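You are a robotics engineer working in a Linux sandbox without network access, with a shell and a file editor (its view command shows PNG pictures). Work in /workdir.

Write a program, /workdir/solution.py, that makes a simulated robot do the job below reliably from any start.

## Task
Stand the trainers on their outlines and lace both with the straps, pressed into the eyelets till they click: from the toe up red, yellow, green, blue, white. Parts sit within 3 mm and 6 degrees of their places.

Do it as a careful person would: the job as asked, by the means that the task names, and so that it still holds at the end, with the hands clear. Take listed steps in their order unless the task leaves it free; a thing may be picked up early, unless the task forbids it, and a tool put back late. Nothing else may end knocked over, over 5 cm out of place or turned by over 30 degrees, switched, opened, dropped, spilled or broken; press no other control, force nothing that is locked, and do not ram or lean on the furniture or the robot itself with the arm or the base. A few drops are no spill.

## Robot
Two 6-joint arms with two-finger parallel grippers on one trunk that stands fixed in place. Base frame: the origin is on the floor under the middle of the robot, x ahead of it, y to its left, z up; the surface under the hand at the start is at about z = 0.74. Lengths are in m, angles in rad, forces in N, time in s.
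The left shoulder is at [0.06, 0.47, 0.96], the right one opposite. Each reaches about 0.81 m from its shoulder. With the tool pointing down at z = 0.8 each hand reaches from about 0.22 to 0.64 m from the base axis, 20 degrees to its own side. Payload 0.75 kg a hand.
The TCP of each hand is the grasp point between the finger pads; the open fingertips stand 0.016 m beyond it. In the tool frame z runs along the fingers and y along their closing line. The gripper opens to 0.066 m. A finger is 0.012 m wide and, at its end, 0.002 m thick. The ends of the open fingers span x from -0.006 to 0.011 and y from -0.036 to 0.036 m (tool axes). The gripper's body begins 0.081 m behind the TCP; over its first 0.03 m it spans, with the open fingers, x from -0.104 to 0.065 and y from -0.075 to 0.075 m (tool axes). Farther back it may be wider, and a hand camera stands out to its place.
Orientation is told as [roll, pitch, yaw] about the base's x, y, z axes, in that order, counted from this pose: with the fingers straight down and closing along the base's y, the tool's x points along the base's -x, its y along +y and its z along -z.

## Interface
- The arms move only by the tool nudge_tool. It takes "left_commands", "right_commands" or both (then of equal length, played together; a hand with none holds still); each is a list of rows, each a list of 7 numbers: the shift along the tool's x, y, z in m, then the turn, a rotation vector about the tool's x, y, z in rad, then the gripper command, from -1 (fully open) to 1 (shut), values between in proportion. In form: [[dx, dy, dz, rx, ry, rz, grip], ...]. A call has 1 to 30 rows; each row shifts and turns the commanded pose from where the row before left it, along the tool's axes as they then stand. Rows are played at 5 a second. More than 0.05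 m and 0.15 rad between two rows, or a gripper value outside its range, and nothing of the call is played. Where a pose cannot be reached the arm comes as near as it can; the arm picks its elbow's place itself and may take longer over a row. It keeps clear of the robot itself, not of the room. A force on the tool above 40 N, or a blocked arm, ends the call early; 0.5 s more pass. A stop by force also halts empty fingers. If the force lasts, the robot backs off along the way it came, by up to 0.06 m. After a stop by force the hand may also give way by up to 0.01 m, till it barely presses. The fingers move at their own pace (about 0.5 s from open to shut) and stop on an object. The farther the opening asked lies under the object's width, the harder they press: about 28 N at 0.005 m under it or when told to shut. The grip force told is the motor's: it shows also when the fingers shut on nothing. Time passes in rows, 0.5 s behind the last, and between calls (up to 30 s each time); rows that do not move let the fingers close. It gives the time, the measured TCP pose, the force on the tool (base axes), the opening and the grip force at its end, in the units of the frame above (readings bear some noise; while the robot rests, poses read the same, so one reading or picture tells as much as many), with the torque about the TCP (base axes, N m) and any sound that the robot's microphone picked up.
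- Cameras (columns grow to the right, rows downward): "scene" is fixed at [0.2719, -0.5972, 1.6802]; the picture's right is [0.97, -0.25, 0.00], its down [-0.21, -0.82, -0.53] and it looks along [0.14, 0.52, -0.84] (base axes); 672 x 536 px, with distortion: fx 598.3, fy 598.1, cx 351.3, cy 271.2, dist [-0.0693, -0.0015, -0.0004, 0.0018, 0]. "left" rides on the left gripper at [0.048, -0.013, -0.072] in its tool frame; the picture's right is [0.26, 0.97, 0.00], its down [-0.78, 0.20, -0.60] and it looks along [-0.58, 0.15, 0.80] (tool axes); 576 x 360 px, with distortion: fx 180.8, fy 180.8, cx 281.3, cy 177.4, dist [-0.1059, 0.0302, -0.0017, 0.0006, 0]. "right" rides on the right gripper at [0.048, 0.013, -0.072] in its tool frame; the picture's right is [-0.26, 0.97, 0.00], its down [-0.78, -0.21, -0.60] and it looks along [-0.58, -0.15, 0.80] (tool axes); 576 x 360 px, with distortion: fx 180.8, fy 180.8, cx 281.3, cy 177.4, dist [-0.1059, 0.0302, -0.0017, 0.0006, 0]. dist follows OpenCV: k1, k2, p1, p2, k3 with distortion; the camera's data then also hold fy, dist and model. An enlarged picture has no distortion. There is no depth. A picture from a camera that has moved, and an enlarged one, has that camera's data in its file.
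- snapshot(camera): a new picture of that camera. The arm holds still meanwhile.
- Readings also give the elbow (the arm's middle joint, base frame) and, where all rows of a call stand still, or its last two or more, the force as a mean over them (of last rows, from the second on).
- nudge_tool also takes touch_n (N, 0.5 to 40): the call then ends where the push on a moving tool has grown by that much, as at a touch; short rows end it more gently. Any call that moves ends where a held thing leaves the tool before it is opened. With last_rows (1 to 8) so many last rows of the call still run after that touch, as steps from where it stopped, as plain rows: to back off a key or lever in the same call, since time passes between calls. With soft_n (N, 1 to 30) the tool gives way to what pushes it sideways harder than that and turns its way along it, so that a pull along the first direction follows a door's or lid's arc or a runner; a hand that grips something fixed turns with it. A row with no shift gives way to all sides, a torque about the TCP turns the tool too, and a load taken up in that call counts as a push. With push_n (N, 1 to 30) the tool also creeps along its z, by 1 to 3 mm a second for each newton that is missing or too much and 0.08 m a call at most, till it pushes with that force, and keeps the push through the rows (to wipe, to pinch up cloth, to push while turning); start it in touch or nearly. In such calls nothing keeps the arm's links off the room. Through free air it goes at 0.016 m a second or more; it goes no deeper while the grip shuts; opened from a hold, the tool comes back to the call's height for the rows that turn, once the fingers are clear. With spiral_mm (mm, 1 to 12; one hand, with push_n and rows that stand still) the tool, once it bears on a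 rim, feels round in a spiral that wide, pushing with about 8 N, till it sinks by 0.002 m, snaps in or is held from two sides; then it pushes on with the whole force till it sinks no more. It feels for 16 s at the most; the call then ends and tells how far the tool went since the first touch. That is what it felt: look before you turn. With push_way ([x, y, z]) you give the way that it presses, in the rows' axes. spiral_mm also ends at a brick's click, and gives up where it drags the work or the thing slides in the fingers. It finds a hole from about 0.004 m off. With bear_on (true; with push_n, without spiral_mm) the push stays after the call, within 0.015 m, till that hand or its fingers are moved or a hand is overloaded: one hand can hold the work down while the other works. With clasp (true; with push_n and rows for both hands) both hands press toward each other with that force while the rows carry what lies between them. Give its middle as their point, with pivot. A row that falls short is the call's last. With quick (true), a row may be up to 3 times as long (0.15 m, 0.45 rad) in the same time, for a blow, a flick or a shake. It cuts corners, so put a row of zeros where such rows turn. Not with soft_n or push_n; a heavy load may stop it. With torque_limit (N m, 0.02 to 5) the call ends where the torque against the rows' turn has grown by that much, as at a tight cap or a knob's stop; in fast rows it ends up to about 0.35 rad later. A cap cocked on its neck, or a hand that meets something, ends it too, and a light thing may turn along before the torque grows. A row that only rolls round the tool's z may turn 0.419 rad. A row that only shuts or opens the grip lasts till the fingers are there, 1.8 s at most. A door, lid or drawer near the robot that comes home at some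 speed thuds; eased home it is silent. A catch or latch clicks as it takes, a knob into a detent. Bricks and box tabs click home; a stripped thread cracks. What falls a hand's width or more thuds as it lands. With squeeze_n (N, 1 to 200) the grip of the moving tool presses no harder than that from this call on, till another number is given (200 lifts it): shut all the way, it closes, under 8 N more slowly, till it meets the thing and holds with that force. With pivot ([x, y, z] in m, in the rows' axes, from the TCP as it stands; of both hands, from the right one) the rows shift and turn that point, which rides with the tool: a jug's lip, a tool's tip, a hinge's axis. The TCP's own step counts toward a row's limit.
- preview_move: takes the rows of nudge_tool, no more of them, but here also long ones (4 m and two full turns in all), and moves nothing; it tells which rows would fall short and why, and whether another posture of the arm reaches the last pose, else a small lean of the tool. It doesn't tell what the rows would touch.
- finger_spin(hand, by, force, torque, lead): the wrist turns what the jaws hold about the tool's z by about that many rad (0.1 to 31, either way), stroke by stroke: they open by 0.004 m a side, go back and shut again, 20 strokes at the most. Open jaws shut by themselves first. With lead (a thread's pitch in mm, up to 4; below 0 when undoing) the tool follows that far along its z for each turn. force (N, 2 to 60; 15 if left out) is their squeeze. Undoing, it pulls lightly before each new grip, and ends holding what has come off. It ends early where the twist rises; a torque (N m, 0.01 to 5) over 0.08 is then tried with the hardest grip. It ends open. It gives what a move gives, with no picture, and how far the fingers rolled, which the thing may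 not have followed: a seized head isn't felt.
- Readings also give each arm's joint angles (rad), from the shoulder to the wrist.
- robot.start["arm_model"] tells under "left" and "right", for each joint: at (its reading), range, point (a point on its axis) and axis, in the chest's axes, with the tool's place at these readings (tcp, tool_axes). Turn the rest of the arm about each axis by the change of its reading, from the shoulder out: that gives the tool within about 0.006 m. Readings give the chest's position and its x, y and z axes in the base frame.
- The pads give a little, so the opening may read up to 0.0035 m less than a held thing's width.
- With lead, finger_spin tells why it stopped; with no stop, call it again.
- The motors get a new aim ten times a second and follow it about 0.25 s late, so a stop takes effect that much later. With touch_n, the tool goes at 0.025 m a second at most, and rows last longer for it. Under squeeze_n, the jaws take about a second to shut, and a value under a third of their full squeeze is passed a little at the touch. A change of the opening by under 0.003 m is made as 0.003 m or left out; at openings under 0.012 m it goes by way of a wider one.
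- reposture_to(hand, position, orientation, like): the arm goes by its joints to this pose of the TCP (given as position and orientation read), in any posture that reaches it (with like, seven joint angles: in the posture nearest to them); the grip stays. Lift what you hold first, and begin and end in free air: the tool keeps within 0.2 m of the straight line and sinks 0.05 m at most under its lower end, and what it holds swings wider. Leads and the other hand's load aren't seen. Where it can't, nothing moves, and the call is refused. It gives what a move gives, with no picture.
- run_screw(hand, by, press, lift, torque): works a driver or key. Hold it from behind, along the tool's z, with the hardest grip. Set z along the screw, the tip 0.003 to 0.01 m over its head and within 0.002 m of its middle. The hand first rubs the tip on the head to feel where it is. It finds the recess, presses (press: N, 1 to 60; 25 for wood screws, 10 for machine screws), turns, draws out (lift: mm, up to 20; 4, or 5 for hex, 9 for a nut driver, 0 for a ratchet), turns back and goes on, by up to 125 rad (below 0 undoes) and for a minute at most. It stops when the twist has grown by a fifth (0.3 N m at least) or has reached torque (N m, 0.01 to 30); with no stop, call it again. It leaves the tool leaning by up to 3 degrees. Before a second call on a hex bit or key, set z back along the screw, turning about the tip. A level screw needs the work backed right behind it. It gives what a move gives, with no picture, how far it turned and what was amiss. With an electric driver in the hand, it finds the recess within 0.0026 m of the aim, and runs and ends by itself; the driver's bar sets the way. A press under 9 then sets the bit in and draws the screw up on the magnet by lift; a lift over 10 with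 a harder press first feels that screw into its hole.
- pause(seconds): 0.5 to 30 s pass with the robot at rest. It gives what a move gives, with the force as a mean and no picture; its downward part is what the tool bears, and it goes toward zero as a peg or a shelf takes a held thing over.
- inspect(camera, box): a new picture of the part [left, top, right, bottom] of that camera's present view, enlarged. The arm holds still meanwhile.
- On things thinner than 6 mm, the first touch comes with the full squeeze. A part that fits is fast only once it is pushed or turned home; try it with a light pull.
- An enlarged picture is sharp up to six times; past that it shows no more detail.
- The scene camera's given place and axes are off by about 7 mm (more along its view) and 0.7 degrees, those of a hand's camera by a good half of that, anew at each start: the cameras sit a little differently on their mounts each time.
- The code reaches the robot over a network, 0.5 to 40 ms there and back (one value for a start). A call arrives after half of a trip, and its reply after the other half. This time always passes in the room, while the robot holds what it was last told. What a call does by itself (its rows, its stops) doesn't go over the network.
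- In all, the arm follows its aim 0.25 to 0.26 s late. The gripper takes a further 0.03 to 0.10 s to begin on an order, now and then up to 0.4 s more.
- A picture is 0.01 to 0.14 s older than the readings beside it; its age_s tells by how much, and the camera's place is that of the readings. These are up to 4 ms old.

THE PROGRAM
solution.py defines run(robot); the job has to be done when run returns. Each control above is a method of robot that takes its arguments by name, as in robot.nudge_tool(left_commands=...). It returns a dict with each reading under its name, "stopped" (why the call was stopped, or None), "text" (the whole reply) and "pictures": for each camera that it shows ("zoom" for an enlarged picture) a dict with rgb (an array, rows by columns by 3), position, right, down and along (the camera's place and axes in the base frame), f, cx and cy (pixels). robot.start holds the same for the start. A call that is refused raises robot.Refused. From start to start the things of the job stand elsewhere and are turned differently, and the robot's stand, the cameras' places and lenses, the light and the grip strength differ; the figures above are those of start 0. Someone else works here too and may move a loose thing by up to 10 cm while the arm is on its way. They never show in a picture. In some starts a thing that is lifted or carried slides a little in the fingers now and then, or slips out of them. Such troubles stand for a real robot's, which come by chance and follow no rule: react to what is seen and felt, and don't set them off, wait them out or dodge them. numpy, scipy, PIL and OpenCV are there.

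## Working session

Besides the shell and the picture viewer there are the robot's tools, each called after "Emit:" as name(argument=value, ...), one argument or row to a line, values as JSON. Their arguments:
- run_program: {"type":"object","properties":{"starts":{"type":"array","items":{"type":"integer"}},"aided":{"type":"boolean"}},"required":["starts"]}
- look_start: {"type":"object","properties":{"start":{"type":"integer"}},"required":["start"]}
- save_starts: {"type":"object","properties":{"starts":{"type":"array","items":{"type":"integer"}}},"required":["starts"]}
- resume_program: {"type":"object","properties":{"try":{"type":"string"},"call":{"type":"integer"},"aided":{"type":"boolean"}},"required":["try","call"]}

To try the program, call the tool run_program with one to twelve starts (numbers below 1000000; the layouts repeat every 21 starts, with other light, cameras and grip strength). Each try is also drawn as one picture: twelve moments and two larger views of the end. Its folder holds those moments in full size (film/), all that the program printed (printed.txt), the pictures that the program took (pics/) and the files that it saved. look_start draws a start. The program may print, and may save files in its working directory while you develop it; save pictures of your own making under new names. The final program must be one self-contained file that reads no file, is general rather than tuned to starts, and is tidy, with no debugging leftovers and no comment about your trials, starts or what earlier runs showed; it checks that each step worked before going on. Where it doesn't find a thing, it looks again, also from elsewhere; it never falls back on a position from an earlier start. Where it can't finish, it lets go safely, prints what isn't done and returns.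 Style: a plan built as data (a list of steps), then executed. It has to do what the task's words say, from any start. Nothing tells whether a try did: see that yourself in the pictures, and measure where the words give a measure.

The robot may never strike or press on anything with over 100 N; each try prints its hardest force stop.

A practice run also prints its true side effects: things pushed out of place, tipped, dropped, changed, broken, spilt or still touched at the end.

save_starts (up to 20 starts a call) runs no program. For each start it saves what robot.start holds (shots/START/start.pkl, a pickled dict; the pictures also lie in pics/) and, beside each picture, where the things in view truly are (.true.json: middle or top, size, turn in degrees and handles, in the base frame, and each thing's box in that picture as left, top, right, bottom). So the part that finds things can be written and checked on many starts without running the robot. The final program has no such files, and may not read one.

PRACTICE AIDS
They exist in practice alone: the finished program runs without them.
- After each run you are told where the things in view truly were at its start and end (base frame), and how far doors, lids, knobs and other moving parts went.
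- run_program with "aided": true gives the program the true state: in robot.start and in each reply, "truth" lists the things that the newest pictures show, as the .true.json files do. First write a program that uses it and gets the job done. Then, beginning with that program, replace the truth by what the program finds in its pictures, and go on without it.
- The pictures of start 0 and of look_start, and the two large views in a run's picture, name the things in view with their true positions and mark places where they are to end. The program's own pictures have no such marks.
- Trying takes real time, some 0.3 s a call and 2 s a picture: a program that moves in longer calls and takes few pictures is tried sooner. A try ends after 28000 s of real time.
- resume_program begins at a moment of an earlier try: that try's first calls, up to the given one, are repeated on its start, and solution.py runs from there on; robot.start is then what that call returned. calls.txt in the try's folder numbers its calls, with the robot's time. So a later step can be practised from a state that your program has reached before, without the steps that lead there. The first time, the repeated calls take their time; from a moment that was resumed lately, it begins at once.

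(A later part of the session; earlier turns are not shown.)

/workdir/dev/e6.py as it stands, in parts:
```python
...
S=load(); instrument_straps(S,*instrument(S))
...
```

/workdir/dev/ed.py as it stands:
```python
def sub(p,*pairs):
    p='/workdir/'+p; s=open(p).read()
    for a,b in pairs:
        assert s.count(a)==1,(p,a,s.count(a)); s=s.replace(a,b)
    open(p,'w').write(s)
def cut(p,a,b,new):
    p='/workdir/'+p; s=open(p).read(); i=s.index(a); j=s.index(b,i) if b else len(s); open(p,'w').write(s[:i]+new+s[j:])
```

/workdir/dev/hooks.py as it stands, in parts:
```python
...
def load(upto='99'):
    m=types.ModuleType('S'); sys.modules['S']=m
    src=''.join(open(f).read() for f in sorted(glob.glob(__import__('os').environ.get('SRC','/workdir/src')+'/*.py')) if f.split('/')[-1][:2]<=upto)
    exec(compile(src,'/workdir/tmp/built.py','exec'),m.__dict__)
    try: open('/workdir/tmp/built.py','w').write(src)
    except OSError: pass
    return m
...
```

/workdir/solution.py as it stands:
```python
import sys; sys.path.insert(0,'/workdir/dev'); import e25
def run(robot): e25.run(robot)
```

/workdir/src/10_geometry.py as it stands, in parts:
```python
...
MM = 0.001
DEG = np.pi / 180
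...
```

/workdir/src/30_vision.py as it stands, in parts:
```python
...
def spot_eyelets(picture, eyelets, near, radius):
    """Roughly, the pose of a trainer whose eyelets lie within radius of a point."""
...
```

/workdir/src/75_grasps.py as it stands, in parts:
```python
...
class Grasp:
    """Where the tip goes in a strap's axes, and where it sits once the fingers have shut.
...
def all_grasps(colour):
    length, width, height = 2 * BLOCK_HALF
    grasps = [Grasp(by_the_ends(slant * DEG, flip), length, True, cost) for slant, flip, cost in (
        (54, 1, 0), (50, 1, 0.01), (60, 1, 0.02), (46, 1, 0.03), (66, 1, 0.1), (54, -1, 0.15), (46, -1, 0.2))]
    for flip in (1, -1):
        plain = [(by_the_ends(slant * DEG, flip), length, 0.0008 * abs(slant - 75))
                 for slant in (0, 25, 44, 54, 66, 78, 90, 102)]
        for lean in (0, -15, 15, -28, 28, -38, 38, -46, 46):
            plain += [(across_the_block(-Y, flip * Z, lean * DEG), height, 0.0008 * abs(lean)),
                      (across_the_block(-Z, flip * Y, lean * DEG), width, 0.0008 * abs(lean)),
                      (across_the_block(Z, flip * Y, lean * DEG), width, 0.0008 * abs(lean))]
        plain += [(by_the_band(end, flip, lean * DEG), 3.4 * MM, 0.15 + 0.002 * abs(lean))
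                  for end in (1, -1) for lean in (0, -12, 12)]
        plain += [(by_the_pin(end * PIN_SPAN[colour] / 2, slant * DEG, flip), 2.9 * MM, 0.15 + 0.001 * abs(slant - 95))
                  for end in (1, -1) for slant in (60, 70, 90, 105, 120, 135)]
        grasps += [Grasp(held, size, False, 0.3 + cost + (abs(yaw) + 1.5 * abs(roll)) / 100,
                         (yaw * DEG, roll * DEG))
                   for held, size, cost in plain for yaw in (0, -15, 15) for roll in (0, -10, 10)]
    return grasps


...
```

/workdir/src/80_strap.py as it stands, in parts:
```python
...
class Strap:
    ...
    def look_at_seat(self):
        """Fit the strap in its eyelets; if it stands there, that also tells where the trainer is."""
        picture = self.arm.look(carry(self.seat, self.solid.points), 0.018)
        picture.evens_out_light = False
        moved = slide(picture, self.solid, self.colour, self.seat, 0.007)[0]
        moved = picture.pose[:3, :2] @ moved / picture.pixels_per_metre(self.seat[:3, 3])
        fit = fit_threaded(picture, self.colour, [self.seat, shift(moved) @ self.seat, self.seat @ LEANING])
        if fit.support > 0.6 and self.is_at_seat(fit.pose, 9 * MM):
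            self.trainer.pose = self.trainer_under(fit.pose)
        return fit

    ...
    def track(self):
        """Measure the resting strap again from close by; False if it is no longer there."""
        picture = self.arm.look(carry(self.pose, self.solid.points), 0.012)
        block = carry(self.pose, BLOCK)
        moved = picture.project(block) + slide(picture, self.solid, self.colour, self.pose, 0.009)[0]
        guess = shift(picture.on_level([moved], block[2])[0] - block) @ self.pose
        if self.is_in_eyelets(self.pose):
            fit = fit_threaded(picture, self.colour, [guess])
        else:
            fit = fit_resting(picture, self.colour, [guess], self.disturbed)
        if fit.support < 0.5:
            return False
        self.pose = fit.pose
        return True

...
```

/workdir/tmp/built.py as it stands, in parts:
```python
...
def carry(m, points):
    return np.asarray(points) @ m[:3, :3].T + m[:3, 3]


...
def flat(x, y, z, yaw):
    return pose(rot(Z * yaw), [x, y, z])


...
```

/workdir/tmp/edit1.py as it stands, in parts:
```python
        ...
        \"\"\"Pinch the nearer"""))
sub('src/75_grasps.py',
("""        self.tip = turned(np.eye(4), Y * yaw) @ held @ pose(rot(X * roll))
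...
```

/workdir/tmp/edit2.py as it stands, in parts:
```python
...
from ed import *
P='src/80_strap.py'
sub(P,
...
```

```bash
cd /workdir; python3 - <<'E'
import sys; sys.path.insert(0,'dev')
from ed import *
sub('src/75_grasps.py',
('''        grasps += [Grasp(held, size, False, 0.3 + cost + (abs(yaw) + 1.5 * abs(roll)) / 100,
                         (yaw * DEG, roll * DEG))
''','''        grasps += [Grasp(held, size, False, 0.3 + cost + (abs(yaw) + (1.5 if size > 3 * MM else 4) * abs(roll)) / 100,
                         (yaw * DEG, roll * DEG))
'''))
E
cat src/10_geometry.py src/20_shapes.py src/50_calibration.py
```

```text
"""Stand two trainers on their outlines and lace them with press-in straps.

Every part is found by fitting its outline to enlarged pictures, so that it is
known relative to the fingers that are about to touch it.  Lengths are in
metres unless a name or a factor MM says otherwise.
"""
from copy import copy
from itertools import takewhile

import cv2
import numpy as np
from scipy.interpolate import CubicSpline
from scipy.optimize import least_squares
from scipy.spatial.transform import Rotation

MM = 0.001
DEG = np.pi / 180
X, Y, Z = np.eye(3)
TABLE = 0.74
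WORKSPACE = np.array([[0.18, -0.5, TABLE], [0.82, 0.58, TABLE + 0.03]])
CLEAR = TABLE + 0.175


class Failed(Exception):
    """A step did not work."""


# ---------------------------------------------------------------- geometry

def unit(v):
    v = np.asarray(v, float)
    return v / np.linalg.norm(v, axis=-1, keepdims=True)


def rot(vector):
    return cv2.Rodrigues(np.asarray(vector, float))[0]


def rotvec(matrix):
    return Rotation.from_matrix(matrix[:3, :3]).as_rotvec()


def pose(rotation=None, place=None):
    out = np.eye(4)
    if rotation is not None:
        out[:3, :3] = rotation
    if place is not None:
        out[:3, 3] = place
    return out


def shift(vector):
    return pose(None, vector)


def step(six):
    """The pose for a shift and a rotation vector."""
    return pose(rot(six[3:]), six[:3])


def between(a, b):
    """Shift and rotation vector that lead from pose a to pose b, in a's axes."""
    d = inverse(a) @ b
    return np.r_[d[:3, 3], rotvec(d)]


def inverse(m):
    return pose(m[:3, :3].T, -m[:3, :3].T @ m[:3, 3])


def carry(m, points):
    return np.asarray(points) @ m[:3, :3].T + m[:3, 3]


def frame(z, y, place):
    """The pose with this z axis whose y axis is as near to y as it can be."""
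    z = unit(z)
    y = unit(y - z * np.dot(y, z))
    return pose(np.c_[np.cross(y, z), y, z], place)


def flat(x, y, z, yaw):
    return pose(rot(Z * yaw), [x, y, z])


def yaw_of(m):
    return np.arctan2(m[1, 0], m[0, 0])


def heading(azimuth):
    return np.array([np.cos(azimuth), np.sin(azimuth), 0.0])


def downward(tilt, azimuth):
    """The direction that points down and leans by tilt toward azimuth."""
    return np.sin(tilt) * heading(azimuth) - np.cos(tilt) * Z


def gap(a, b):
    return np.linalg.norm(a[:3, 3] - b[:3, 3])


def angle(a, b):
    return np.linalg.norm(rotvec(a[:3, :3].T @ b[:3, :3]))


# ------------------------------------------------------------------ shapes
# Strap axes: x along it, z up (the pins point down), origin midway between
# the undersides of its two heads.  Trainer axes: x from toe to heel, origin
# under its middle.  Tip axes: the tool's, origin midway between the fingertips.

COLOURS = ("red", "yellow", "green", "blue", "white")
PIN_SPAN = dict(zip(COLOURS, np.array([48.55, 53.1, 54.8, 56.5, 59.5]) * MM))
PIN_LENGTH = 8.5 * MM
BLOCK_HALF = np.array([7.94, 4.47, 5.39]) * MM
BLOCK = np.array([0, 0, 9.56]) * MM
EYELETS = np.array([
    [[-33.30, -24.46, 80.59], [-33.29, 24.09, 80.59]],
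    [[-17.40, -27.20, 89.41], [-17.40, 25.91, 89.41]],
    [[-1.55, -28.22, 98.26], [-1.55, 26.57, 98.26]],
    [[14.32, -29.06, 107.10], [14.32, 27.43, 107.10]],
    [[30.38, -30.57, 114.70], [30.38, 28.95, 114.70]]]) * MM
EYELET_SLOPES = np.array([30, 30, 30, 30, 20]) * DEG
SEAT_HEIGHT = 2.9 * MM
SEAT_SLIP = np.array([0, -1.0, -0.2]) * MM
LEANING = step(np.r_[0, 1.5 * MM, -2.8 * MM, -27 * DEG, 0, 0])
BOARD = TABLE + 0.0125
RACK = TABLE + 0.014
OUTLINES_APART = 0.136
TIP = shift([0.0025, 0, 0.016])
FULL_OPENING = 0.066


def circle(count):
    t = np.linspace(0, 2 * np.pi, count, endpoint=False)
    return np.c_[np.cos(t), np.sin(t), np.zeros(count)]


class Solid:
    """A union of convex lumps, seen by its silhouette."""

    def __init__(self, lumps, shown=None):
        self.lumps = lumps
        self.points = np.vstack(lumps)
        self.shown = shown

    def hulls(self, picture, where):
        for lump in self.lumps:
            uv = picture.project(carry(where, lump))
            order = cv2.convexHull(uv.astype(np.float32), returnPoints=False)[:, 0]
            yield lump[order], uv[order]

    def outline(self, picture, where, spacing=4.0):
        """Points on the silhouette and its outward normals in the picture."""
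        points, normals, owners, sides = [], [], [], []
        for k, (corners, uv) in enumerate(self.hulls(picture, where)):
            edge = np.roll(uv, -1, 0) - uv
            length = np.linalg.norm(edge, axis=1) + 1e-9
            out = np.c_[edge[:, 1], -edge[:, 0]] / length[:, None]
            out *= np.sign((out * (uv - uv.mean(0))).sum())
            sides.append((out, (out * uv).sum(1)))
            run = np.r_[0, np.cumsum(length)]
            at = np.arange(spacing / 2, run[-1], spacing)
            i = np.searchsorted(run, at) - 1
            part = ((at - run[i]) / length[i])[:, None]
            points.append(corners[i] * (1 - part) + np.roll(corners, -1, 0)[i] * part)
            normals.append(out[i])
            owners.append(np.full(len(i), k))
        points, normals, owners = map(np.concatenate, (points, normals, owners))
        probes = picture.project(carry(where, points)) + 1.5 * normals
        keep = self.shown(points) if self.shown else np.ones(len(points), bool)
        for k, (out, offset) in enumerate(sides):
            keep &= (owners == k) | ((probes @ out.T - offset).max(1) > 0)
        return points[keep], normals[keep]

    def mask(self, picture, where):
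        out = np.zeros(picture.rgb.shape[:2], np.uint8)
        for _, uv in self.hulls(picture, where):
            corners = np.round(np.clip(uv, -8000, 8000) * 8).astype(np.int32)
            cv2.fillConvexPoly(out, corners, 1, shift=3)
        return out


def strap_solid(colour):
    half, ring = PIN_SPAN[colour] / 2, circle(16)
    t = np.linspace(0, np.pi / 2, 4)
    ball = np.array([[np.cos(a) * np.cos(b), np.cos(a) * np.sin(b), np.sin(a)]
                     for a in t for b in t])
    corner = BLOCK_HALF + (ball - 1) * 2.4 * MM
    lumps = [BLOCK + np.vstack([corner * [i, j, k]
                                for i in (-1, 1) for j in (-1, 1) for k in (-1, 1)])]
    for end in (-1, 1):
        for profile in ([(3.9, 0), (3.9, 3.04), (3.06, 3.88)],
                        [(1.44, 0), (1.44, -6.9), (0.6, -8.5)]):
            lumps.append(np.vstack([(ring * r + Z * z) * MM + X * end * half
                                    for r, z in profile]))
        cuts = [X * end * x + MM * (ring[:, [2, 0, 1]] * [0, 3.23, 1.7]
                                    + Z * (7.11 - 5.05 * (x / half) ** 1.94))
                for x in np.linspace(7 * MM, half - 2 * MM, 4)]
        lumps += [np.vstack(cuts[i:i + 2]) for i in range(3)]
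    return Solid(lumps)


STRAPS = {colour: strap_solid(colour) for colour in COLOURS}
SEATED = {colour: Solid(solid.lumps, lambda points: points[:, 2] > -MM) for colour, solid in STRAPS.items()}


def turned(strap, vector):
    """A strap's pose after a turn about its block."""
    return strap @ pose(rot(vector), BLOCK) @ shift(-BLOCK)


def finger_solid(opening, length=0.022):
    lumps = [np.array([[x, side * (opening / 2 + y), -back]
                       for back in (0, length)
                       for x, skew in ((4.95 * MM + 0.199 * back, 0.028),
                                       (-4.95 * MM - 0.339 * back, -0.028))
                       for y in (0.089 * back - 0.09 * MM, 1.48 * MM + (0.408 + skew) * back)])
             for side in (-1, 1)]
    return Solid(lumps, lambda points: points[:, 2] > 0.002 - length)


def lattice(low, high, spacing):
    """Points that fill a box."""
    axes = [np.linspace(a, b, int((b - a) / spacing) + 2) for a, b in zip(low, high)]
    return np.stack(np.meshgrid(*axes), -1).reshape(-1, len(axes))


HAND = MM * np.vstack([lattice(low, high, 16) for low, high in (
    ([-22, -75, -120], [22, 75, -97]),
    ([-107, -24, -150], [-30, 24, -97]),
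    ([30, -28, -110], [63, 28, -88]),
    ([-35, -40, -220], [35, 40, -120]))])


class Eyelets:
    """The metal rings of one trainer, seen by their inner and outer edges."""

    RADIUS, WIRE = 3.45 * MM, 0.7 * MM

    def __init__(self, mirrored):
        self.pairs = EYELETS * [1, -1 if mirrored else 1, 1]
        self.points = self.pairs.reshape(-1, 3)

    def rings(self):
        """For each ring: its middle, its axis and its spokes."""
        for pair, slope in zip(self.pairs, EYELET_SLOPES):
            for middle in pair:
                lean = rot(-Y * slope) @ rot(-X * np.sign(middle[1]) * 7.5 * DEG)
                yield middle, lean[:, 2], self.RADIUS * circle(14) @ lean.T

    def outline(self, picture, where):
        eye = carry(inverse(where), picture.pose[:3, 3])
        points, outward = [], []
        for middle, axis, spokes in self.rings():
            across = unit(np.cross(np.cross(axis, spokes), middle + spokes - eye))
            for sign in (1, -1):
                points.append(middle + spokes + sign * self.WIRE * across)
                outward.append(sign * across)
        points, outward = np.vstack(points), np.vstack(outward)
        uv = picture.project(carry(where, points))
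        return points, unit(picture.project(carry(where, points + outward * 1e-4)) - uv)


class Outline:
    """A sole's outline painted on the board, in the axes of the trainer that belongs there."""

    SIDES = [-0.4, 19.8, 37.1, 41.3, 39.5, 36.1, 41.5, 51.1, 53.7, 51.2, 42.8, 29.3, 12.1,
             -6.7, -25.2, -39.9, -49.0, -51.1, -46.3, -41.2, -41.6, -42.7, -38.1, -20.8, -0.4]

    def __init__(self, mirrored):
        side = CubicSpline(np.linspace(0, 2 * np.pi, len(self.SIDES)), self.SIDES, bc_type="periodic")
        t = np.linspace(0, 2 * np.pi, 160, endpoint=False)
        mirror = [1, -1 if mirrored else 1, 1]
        self.points = np.c_[1.0 + 148.0 * np.cos(t), side(t), 0 * t] * mirror * MM
        self.outward = unit(np.c_[side(t, 1), 148.0 * np.sin(t), 0 * t]) * mirror

    def outline(self, picture, where):
        along = np.cross(Z, self.outward)
        uv, beside, out = (picture.project(carry(where, self.points + 1e-4 * way))
                           for way in (0, along, self.outward))
        normals = unit(beside - uv)[:, ::-1] * [1, -1]
        return self.points, normals * np.sign((normals * (out - uv)).sum(1))[:, None]

# ------------------------------------------------------------- calibration

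def find_fingers(arm):
    """Learn where the camera sits by the fingertips in its picture; False if unclear."""
    fingers = finger_solid(arm.opening)
    ends = np.array([lump[:4].mean(0) for lump in fingers.lumps])
    picture = arm.look(carry(arm.tip, ends), 0.016)
    picture.hidden[:] = 0
    rows, columns = np.mgrid[:picture.size[1], :picture.size[0]]
    seen = []
    for lump, uv in zip(fingers.lumps, picture.project(carry(arm.tip, ends))):
        near = np.hypot(columns - uv[0], rows - uv[1]) < 0.1 * picture.f
        seen.append(uv + slide(picture, Solid([lump]), "finger", arm.tip, 0.012, near)[0])
    off = least_squares(lambda d: (picture.project(carry(arm.tip, ends + d)) - seen).ravel(),
                        np.zeros(3), x_scale=MM).x
    fit = Fit(picture, fingers, "finger", arm.tip @ shift(off), spread(10, 0.4), 2 * MM)
    if fit.support < 0.6 or gap(fit.pose, arm.tip) > 0.015:
        return False
    arm.mount = inverse(fit.pose) @ picture.pose
    return True


def learn_offsets(arm, outlines, trainers):
    """Learn the joints' offsets from views of an outline and of a standing trainer.

    Returns the pose of the outline.
    """
    def seen(fit, x):
        camera = arm.tool(fit.picture.joints + x[:6]) @ TIP @ arm.mount @ step(x[10:])
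        return camera @ inverse(fit.picture.pose) @ fit.pose

    def residuals(x):
        misses = [between(flat(*x[6:10]), seen(fit, x)) / spread(0.6, 0.3) for fit in outlines]
        for fit in trainers:
            stands = seen(fit, x)
            misses.append([(stands[2, 3] - TABLE) / MM, *stands[:2, 2] / (0.4 * DEG)])
        return np.concatenate([*misses, x[:6] / (1.7 * DEG), [(x[8] - BOARD) / MM],
                               x[10:] / spread(0.5, 0.25)])

    first = outlines[0].pose
    x = np.r_[arm.offsets, first[:2, 3], BOARD, yaw_of(first), np.zeros(6)]
    x = least_squares(residuals, x, x_scale=0.01, loss="soft_l1").x
    arm.offsets = x[:6]
    return flat(*x[6:10])
```

```bash
cd /workdir; cat src/30_vision.py
```

```text
# ------------------------------------------------------------------ vision

def blur(image, sigma):
    return cv2.GaussianBlur(image, (0, 0), sigma)


def is_wood(r, g, b):
    """1 where the logarithms of the channels have the hue of wood, else 0."""
    return np.float32((abs(r - b - 0.8) < 0.4) & (abs(g - (r + b) / 2 - 0.06) < 0.1))


def camera_pose(data):
    u, _, v = np.linalg.svd(np.c_[data["right"], data["down"], data["along"]])
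    return pose(u @ v, data["position"])


class Picture:
    """An enlarged picture, which has no distortion, and where it was taken from."""

    def __init__(self, data, where, joints=None):
        self.rgb = data["rgb"]
        self.f = data["f"]
        self.centre = np.array([data["cx"], data["cy"]])
        self.size = np.array(self.rgb.shape[1::-1])
        self.pose = where
        self.joints = joints
        self.hidden = np.zeros(self.rgb.shape[:2], np.uint8)
        self.layers = {}
        self.evens_out_light = True

    def local(self, points):
        return (np.asarray(points) - self.pose[:3, 3]) @ self.pose[:3, :3]

    def project(self, points):
        p = self.local(points)
        return p[..., :2] / np.maximum(p[..., 2:], 1e-3) * self.f + self.centre

    def on_level(self, uv, height):
        """Where the rays through these pixels meet the level at this height."""
        xy = (np.asarray(uv, float) - self.centre) / self.f
        rays = np.c_[xy, np.ones(len(xy))] @ self.pose[:3, :3].T
        return self.pose[:3, 3] + rays * ((height - self.pose[2, 3]) / rays[:, 2])[:, None]

    def pixels_per_metre(self, point):
        return self.f / self.local(point)[2]

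    def shows(self, uv):
        inside = (uv > 2).all(-1) & (uv < self.size - 3).all(-1)
        i = np.clip(uv, 0, self.size - 1).astype(int)
        return inside & (self.hidden[i[..., 1], i[..., 0]] == 0)

    def sees(self, mask, points):
        """Whether each of a grid of points falls on a mask."""
        uv = self.project(points).astype(np.float32)
        return cv2.remap(mask, uv[..., 0], uv[..., 1], cv2.INTER_NEAREST) > 0

    def hide(self, solid, where, margin=3):
        grown = cv2.dilate(solid.mask(self, where), np.ones((2 * margin + 1,) * 2, np.uint8))
        self.hidden = self.hidden | grown

    def layer(self, name):
        """A grey picture that is high where the pixels look like the named stuff."""
        if name not in self.layers:
            r, g, b = cv2.split(blur(self.rgb.astype(np.float32), 0.7))
            light = (r + g + b + 60) / 2
            total = light if self.evens_out_light else 200
            self.layers[name] = {
                "red": lambda: (r - 1.5 * g + 0.5 * b) / total,
                "yellow": lambda: ((r + g) / 2 - b) / total,
                "green": lambda: (g - (r + b) / 2) / total,
                "blue": lambda: (b - r) / total,
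                "white": lambda: (np.minimum(np.minimum(r, g), b) - 1.5 * np.maximum(r - b - light / 8, 0)) / 255,
                "metal": lambda: np.minimum(np.minimum(r, g), b) / 255,
                "finger": lambda: -np.minimum(np.maximum(np.maximum(r, g), b), 130) / 255,
                "paint": lambda: (b - r) / total,
                "wood": lambda: is_wood(*(np.log(blur(c, 1.3) + 10) for c in (r, g, b))),
            }[name]()
        return self.layers[name]


def sample(layer, uv):
    uv = uv.astype(np.float32)
    return cv2.remap(layer, uv[..., 0], uv[..., 1], cv2.INTER_LINEAR,
                     borderMode=cv2.BORDER_REPLICATE)


def nearest_edges(layer, uv, normals, reach, shaded):
    """How far along each normal the layer falls off most steeply, and how steeply.

    A shaded thing may also be darker than what lies behind it.
    """
    s = np.arange(-np.ceil(reach) - 1, np.ceil(reach) + 2)
    values = sample(layer, uv[:, None] + s[None, :, None] * normals[:, None])
    fall, s = values[:, :-2] - values[:, 2:], s[1:-1]
    if shaded:
        fall = np.maximum(fall, -0.8 * fall)
    k = np.clip((fall * np.exp(-(s / reach) ** 2)).argmax(1), 1, len(s) - 2)
    before, peak, after = (fall[np.arange(len(k)), k + d] for d in (-1, 0, 1))
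    fine = (after - before) / (2 * np.maximum(2 * peak - before - after, 1e-6))
    return s[k] + np.clip(fine, -1, 1), peak


class Fit:
    """A shape's pose, refined from a guess by the edges in one picture.

    spread: how far the guess may be off, as shifts and turns in the shape's axes.
    reach: how far from the guess an edge is looked for at first.
    """

    def __init__(self, picture, shape, stuff, guess, spread, reach, contrast=0.02):
        self.picture, self.pose = picture, guess
        self.support, self.count, self.information = 0.0, 0, np.zeros((6, 6))
        stiffness = 1 / np.asarray(spread, float) ** 2
        layer = picture.layer(stuff)
        first = reach * picture.pixels_per_metre(carry(guess, shape.points.mean(0)))
        reaches = [r for r in first * 0.62 ** np.arange(8) if r > 3.5] + [3.5, 3, 3]
        for r in reaches:
            points, normals = shape.outline(picture, self.pose)
            uv = picture.project(carry(self.pose, points))
            seen = picture.shows(uv)
            if seen.sum() < 12:
                return
            points, normals, uv = points[seen], normals[seen], uv[seen]
            along, steep = nearest_edges(blur(layer, r / 10) if r > 8 else layer, uv, normals, r,
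                                         stuff == "white")
            targets = uv + normals * along[:, None]
            clear = np.clip(steep / max(np.percentile(steep, 60), 1e-4), 0, 1) ** 2
            scale = max(r / 4, 0.7)
            for _ in range(3):
                world = carry(self.pose, points)
                miss = ((picture.project(world) - targets) * normals).sum(1)
                p = picture.local(world)
                pull = np.c_[normals, -(normals * p[:, :2]).sum(1) / p[:, 2]] * picture.f / p[:, 2:]
                pull = pull @ picture.pose[:3, :3].T @ self.pose[:3, :3]
                slope = np.c_[pull, np.cross(points, pull)]
                weight = clear / (scale ** 2 + miss ** 2) / 4
                self.information = slope.T @ (slope * weight[:, None])
                self.pose = self.pose @ step(-np.linalg.solve(
                    self.information + np.diag(stiffness),
                    slope.T @ (weight * miss) + stiffness * between(guess, self.pose)))
        tangents = normals[:, ::-1] * [1, -1]
        askew = abs(sample(layer, (targets + tangents)[None]) - sample(layer, (targets - tangents)[None]))[0]
        agree = (abs(miss) < 1.3) & (steep > contrast) & (askew < 0.7 * steep)
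        self.support, self.count = agree.mean(), int(agree.sum())


def spread(shifts, turns):
    """Six uncertainties from millimetres and degrees, each one number or three."""
    return np.r_[np.broadcast_to(shifts, 3) * MM, np.broadcast_to(turns, 3) * DEG]


def slide(picture, solid, stuff, where, reach, part=None):
    """The shift in pixels, up to reach, that best lays a silhouette on the picture."""
    scale = picture.pixels_per_metre(carry(where, solid.points.mean(0)))
    fine, wide = max(0.4 * MM * scale, 1), 1.8 * MM * scale
    mask = solid.mask(picture, where).astype(np.float32)
    pattern = blur(mask, fine) - blur(mask, wide)
    if part is not None:
        pattern *= part
    layer = picture.layer(stuff)
    pad = int(reach * scale)
    seen = (picture.hidden == 0).astype(np.float32)
    detail = seen * (blur(layer, fine) - blur(layer * seen, wide) / (blur(seen, wide) + 1e-3))
    detail = cv2.copyMakeBorder(detail, *[pad] * 4, cv2.BORDER_CONSTANT, value=0)
    _, score, _, at = cv2.minMaxLoc(cv2.matchTemplate(detail, pattern, cv2.TM_CCORR))
    return np.array(at, float) - pad, score / max((pattern ** 2).sum(), 1e-6)


def bright_rings(picture, diameter):
    """Middles of the bright rings of about this many pixels that lie on black."""
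    layer = picture.layer("metal")
    size = int(diameter) | 1
    ridges = cv2.morphologyEx(layer, cv2.MORPH_TOPHAT, np.ones((size, size), np.uint8))
    bright = ((ridges > 0.13) & (layer - ridges < 0.27)).astype(np.uint8)
    _, labels, stats, _ = cv2.connectedComponentsWithStats(bright)
    found = []
    for x, y, w, h, _ in stats[1:]:
        if 0.55 * diameter < max(w, h) < 1.9 * diameter and min(w, h) > 0.25 * diameter:
            middle = np.array([x + (w - 1) / 2, y + (h - 1) / 2])
            if layer[int(middle[1] + 0.5), int(middle[0] + 0.5)] < 0.75 * layer[y:y + h, x:x + w].max():
                found.append(middle)
    return np.array(found).reshape(-1, 2)


def spot_eyelets(picture, eyelets, near, radius):
    """Roughly, the pose of a trainer whose eyelets lie within radius of a point."""
    model, floor = eyelets.points, near[2] - eyelets.points[:, 2].mean()
    uv = bright_rings(picture, 8.3 * MM * picture.pixels_per_metre(near))
    uv = uv[np.linalg.norm(picture.on_level(uv, near[2]) - near, axis=1) < radius]
    if len(uv) < 6:
        return None
    places = np.array([picture.on_level(uv, floor + point[2])[:, :2] for point in model])
    best, best_score = None, 5.0
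    for a, b in ((0, 6), (1, 7), (2, 8), (3, 9), (0, 1), (4, 5), (8, 9)):
        span = (model[b] - model[a])[:2]
        seen = places[b][None] - places[a][:, None]
        fitting = abs(np.linalg.norm(seen, axis=2) / np.linalg.norm(span) - 1) < 0.15
        for i, j in zip(*np.nonzero(fitting)):
            yaw = np.arctan2(*seen[i, j][::-1]) - np.arctan2(*span[::-1])
            middle = places[a, i] + places[b, j] - (rot(Z * yaw) @ (model[a] + model[b]))[:2]
            guess = flat(*middle / 2, floor, yaw)
            misses = np.linalg.norm(places - carry(guess, model)[:, None, :2], axis=2)
            score = np.exp(-(misses.min(1) / (6 * MM)) ** 2).sum()
            if score > best_score:
                best, best_score = guess, score
    return best


def fit_eyelets(picture, eyelets, guess, doubt, reach=6 * MM):
    """Fit a trainer by its rings, each sought within reach of where the guess has it."""
    layer, middles, targets = picture.layer("metal"), [], []
    for middle, _, spokes in eyelets.rings():
        scale = picture.pixels_per_metre(carry(guess, middle))
        shifts = scale * lattice([-reach] * 2, [reach] * 2, 0.4 * MM)[:, None]
        inner, wire, outer = (picture.project(carry(guess, middle + k * spokes)) + shifts
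                              for k in (0.45, 1, 1.55))
        ridge = sample(layer, wire) - np.maximum(sample(layer, inner), sample(layer, outer))
        score = (np.clip(ridge, -0.05, 0.15) * picture.shows(wire)).mean(1)
        if score.max() > 0.05:
            middles.append(middle)
            targets.append(picture.project(carry(guess, middle))
                           + shifts[score > 0.93 * score.max(), 0].mean(0))
    centre = shift(eyelets.points.mean(0))

    def residuals(six):
        seen = picture.project(carry(guess @ centre @ step(six) @ inverse(centre), middles))
        return np.r_[(seen - targets).ravel() / (0.3 * MM * scale), six / doubt]

    if middles:
        six = least_squares(residuals, np.zeros(6), x_scale=0.01, loss="soft_l1").x
        six = least_squares(residuals, six, x_scale=0.01, loss="cauchy").x
        guess = guess @ centre @ step(six) @ inverse(centre)
    return Fit(picture, eyelets, "metal", guess, doubt, 0.8 * MM)


def find_eyelets(picture, eyelets, near, radius):
    """The pose of a trainer near a point; the rows look alike, so their neighbours are tried too."""
    guess = spot_eyelets(picture, eyelets, near, radius)
    if guess is None:
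        return None
    row = (eyelets.pairs[2] - eyelets.pairs[1]).mean(0)
    fits = [fit_eyelets(picture, eyelets, guess @ shift(k * row), spread(15, 8), 8 * MM)
            for k in (0, -1, 1)]
    return max(fits, key=lambda fit: fit.count).pose


class Map:
    """A level of the room seen from above, redrawn from a picture."""

    def __init__(self, picture, low, high, height, spacing):
        self.picture, self.low, self.spacing = picture, np.array(low[:2]), spacing
        x, y = np.meshgrid(*(np.arange(a, b, spacing) for a, b in zip(low[:2], high[:2])))
        self.points = np.stack([x, y, np.full_like(x, height)], -1)
        self.uv = picture.project(self.points)

    def layer(self, name):
        fine = self.spacing * self.picture.pixels_per_metre(self.points.mean((0, 1)))
        return sample(blur(self.picture.layer(name), 0.3 * fine), self.uv)


def spot_board(picture):
    """Roughly, the pose of the point midway between the two outlines."""
    seen = Map(picture, *WORKSPACE, BOARD, 3 * MM)
    paint, best = np.clip(seen.layer("paint"), -0.35, 0), (0.05, None)
    edges = (paint - blur(paint, 5)) * picture.shows(seen.uv)
    for yaw in np.arange(-20, 21, 2.5) * DEG:
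        pattern = np.zeros((89, 109), np.float32)
        for side in (-1, 1):
            points = (Outline(side > 0).points + Y * side * OUTLINES_APART / 2) @ rot(Z * yaw).T
            cv2.fillPoly(pattern, [np.round(points[:, :2] / seen.spacing + [54, 44]).astype(int)], 1)
        pattern -= blur(pattern, 5)
        match = cv2.matchTemplate(edges, pattern / (pattern ** 2).sum(), cv2.TM_CCORR)
        _, score, _, (column, row) = cv2.minMaxLoc(match)
        if score > best[0]:
            best = score, flat(*seen.points[row + 44, column + 54], yaw)
    return best[1]
```

```bash
cd /workdir; cat > tmp/build.py <<'E'
import glob,ast,re,collections
text='\n\n\n'.join(open(f).read().strip('\n') for f in sorted(glob.glob('/workdir/src/*.py')))+'\n'
open('/workdir/solution.py','w').write(text)
t=ast.parse(text)
defs=collections.Counter()
for n in ast.walk(t):
    if isinstance(n,(ast.FunctionDef,ast.ClassDef)): defs[n.name]+=1
for n in t.body:
    if isinstance(n,ast.Assign):
        for x in ast.walk(n.targets[0]):
            if isinstance(x,ast.Name): defs[x.id]+=1
for n in ast.walk(t):
    if isinstance(n,ast.Attribute) and isinstance(n.ctx,ast.Store): defs[n.attr]+=1
print('maybe unused:',[k for k,v in defs.items() if len(re.findall(r'\b'+k+r'\b',text))<=v and not k.startswith('__')])
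print('lines',text.count('\n'),'long',[i+1 for i,l in enumerate(text.split('\n')) if len(l)>120])
print('io:',re.findall(r'open\(|pickle|imread|imwrite|import sys|import os|print\(',text))
E
python3 tmp/build.py; python3 -c "
import time;t=time.time();import solution;print(time.time()-t, len(solution.PLAN))"; python3 -m pyflakes solution.py 2>&1 | head; grep -n "#" solution.py | grep -v "# ---" ; grep -n "self.force\|\.information\|self.reply\|self.seats\b" solution.py | cut -c1-120 | head -20
```

```text
maybe unused: ['PIN_LENGTH']
lines 2132 long []
io: ['print(', 'print(', 'print(']
0.4913628101348877 19
python3.13: No module named pyflakes
108:# Strap axes: x along it, z up (the pins point down), origin midway between
109:# the undersides of its two heads.  Trainer axes: x from toe to heel, origin
110:# under its middle.  Tip axes: the tool's, origin midway between the fingertips.
1489:    # Finding it
1624:    # Taking it
1855:    # Lacing it
397:        self.support, self.count, self.information = 0.0, 0, np.zeros((6, 6))
422:                self.information = slope.T @ (slope * weight[:, None])
424:                    self.information + np.diag(stiffness),
648:        self.force = np.array(reply[self.name + "_contact_force"])
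651:        self.reply = reply
690:        return "out of reach" in self.reply["text"] or self.reply[self.name + "_joint angles"][3] < self.crank - 0.0
841:                force = min(force + np.clip(0.6 * (35 - np.linalg.norm(self.force)), -6, 7), 36)
1185:        self.seats = {colour: flat(*pair.mean(0) + Z * SEAT_HEIGHT, 90 * DEG)
1228:            picture.hide(STRAPS[colour], guess @ self.seats[colour])
```

```bash
cd /workdir; grep -n "slide(" src/*.py | cut -c1-160; grep -n "information\|slide\|PIN_LENGTH" dev/tracer.py dev/hooks.py dev/e6.py | head; python3 - <<'E'
import sys; sys.path.insert(0,'dev')
from ed import *
sub('src/20_shapes.py',("PIN_LENGTH = 8.5 * MM\n",""))
sub('src/30_vision.py',
("    spread: how far the guess may be off","    doubt: how far the guess may be off"),
("def __init__(self, picture, shape, stuff, guess, spread, reach, contrast=0.02):","def __init__(self, picture, shape, stuff, guess, doubt, reach, contrast=0.02):"),
("self.support, self.count, self.information = 0.0, 0, np.zeros((6, 6))","self.support, self.count = 0.0, 0"),
("np.asarray(spread, float)","np.asarray(doubt, float)"),
("""                self.information = slope.T @ (slope * weight[:, None])
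""",""),
("self.information + np.diag(stiffness),","slope.T @ (slope * weight[:, None]) + np.diag(stiffness),"),
("""    _, score, _, at = cv2.minMaxLoc(cv2.matchTemplate(detail, pattern, cv2.TM_CCORR))
    return np.array(at, float) - pad, score / max((pattern ** 2).sum(), 1e-6)
""","""    return np.array(cv2.minMaxLoc(cv2.matchTemplate(detail, pattern, cv2.TM_CCORR))[3], float) - pad
"""),
("    reach: how far from the guess an edge is looked for at first.\n","    reach: how far from the guess an edge is looked for at first.\n    support and count tell the share and the number of outline points that lie on an edge.\n"))
sub('src/50_calibration.py',("0.012, near)[0])","0.012, near))"))
sub('src/80_strap.py',("self.seat, 0.007)[0]","self.seat, 0.007)"),("self.pose, 0.009)[0]","self.pose, 0.009)"))
E
grep -n "slide(" src/*.py | cut -c1-160; python3 tmp/build.py; python3 - <<'E'
import sys,ast,builtins
src=open('/workdir/solution.py').read(); t=ast.parse(src)
import symtable
def walk(tb,glob,out):
    for s in tb.get_symbols():
        if s.is_global() and s.is_referenced() and s.get_name() not in glob and not hasattr(builtins,s.get_name()): out.append((tb.get_name(),s.get_name()))
        if tb.get_type()=='function' and s.is_local() and not s.is_referenced() and not s.get_name().startswith(('_','.')) and not any(s.get_name() in [x.get_name() for x in c.get_symbols()] for c in tb.get_children()): out.append(('unused',tb.get_name(),s.get_name()))
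    for c in tb.get_children(): walk(c,glob,out)
tb=symtable.symtable(src,'s','exec'); out=[]; walk(tb,{s.get_name() for s in tb.get_symbols() if s.is_assigned() or s.is_imported() or s.is_namespace()},out); print(out)
E
python3 tmp/smoke.py | tail -2 | cut -c1-80; cp solution.py tmp/solution_v1.py; free -m
```

```text
src/30_vision.py:152:def slide(picture, solid, stuff, where, reach, part=None):
src/50_calibration.py:13:        seen.append(uv + slide(picture, Solid([lump]), "finger", arm.tip, 0.012, near)[0])
src/80_strap.py:53:        moved = slide(picture, self.solid, self.colour, self.seat, 0.007)[0]
src/80_strap.py:148:        moved = picture.project(block) + slide(picture, self.solid, self.colour, self.pose, 0.009)[0]
src/30_vision.py:152:def slide(picture, solid, stuff, where, reach, part=None):
src/50_calibration.py:13:        seen.append(uv + slide(picture, Solid([lump]), "finger", arm.tip, 0.012, near))
src/80_strap.py:53:        moved = slide(picture, self.solid, self.colour, self.seat, 0.007)
src/80_strap.py:148:        moved = picture.project(block) + slide(picture, self.solid, self.colour, self.pose, 0.009)
maybe unused: []
lines 2130 long []
io: ['print(', 'print(', 'print(']
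[('unused', 'strap_solid', 'ring'), ('unused', 'strap_solid', 'corner'), ('unused', 'strap_solid', 'end'), ('unused', 'strap_solid', 'cuts'), ('unused', 'finger_solid', 'opening'), ('unused', 'finger_solid', 'side'), ('unused', 'lattice', 'spacing'), ('unused', 'bright_rings', 'labels'), ('unused', 'find_eyelets', 'row'), ('unused', 'raised', 'self'), ('unused', 'leads_for', 'here'), ('unused', 'enlarge', 'margin'), ('unused', 'together', 'first'), ('unused', 'at_rest', 'height'), ('unused', 'at_rest', 'pitches'), ('unused', 'at_rest', 'yaws'), ('unused', 'colour_at', 'picture'), ('unused', 'colour_at', 'uv'), ('unused', 'genexpr', 'more'), ('unused', 'all_grasps', 'colour'), ('unused', 'all_grasps', 'length'), ('unused', 'finger_corners', 'opening'), ('unused', 'choose_grasp', 'narrowest'), ('unused', 'park', 'but'), ('unused', 'calibrate', 'y')]
               total        used        free      shared  buff/cache   available
Mem:            3984         441        3295          13         521        3543
Swap:              0           0           0Traceback (most recent call last):
  File "/workdir/tmp/smoke.py", line 4, in <module>
    c,k=pickle.load(open(glob.glob('/workdir/runs/072_start97/ck07*')[0],'rb')); c.scene.layers={}
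                         ~~~~~~~~~~~~~~~~~~~~~~~~~~~~~~~~~~~~~~~~~~~~^^^
IndexError: list index out of range
```

```bash
cd /workdir; sed -i 's/    _, labels, stats, _ = cv2.connectedComponentsWithStats(bright)/    stats = cv2.connectedComponentsWithStats(bright)[2]/' src/30_vision.py; python3 tmp/build.py; cp solution.py tmp/solution_v1.py; python3 - <<'E'
import sys,glob,pickle; sys.path.insert(0,'/workdir'); sys.path.insert(0,'/workdir/dev')
import e6; S=e6.S
c,k=pickle.load(open(glob.glob('/workdir/runs/077_start152/ck06*')[0],'rb'))
t=c.trainers['left']; print(S.spot_eyelets(c.scene,t.eyelets,S.carry(S.flat(0.59,-0.227,0.74,0),t.middle),0.19)[:3,3])
E
```

```text
maybe unused: []
lines 2130 long []
io: ['print(', 'print(', 'print(']
[ 0.5714 -0.2462  0.74  ]
```

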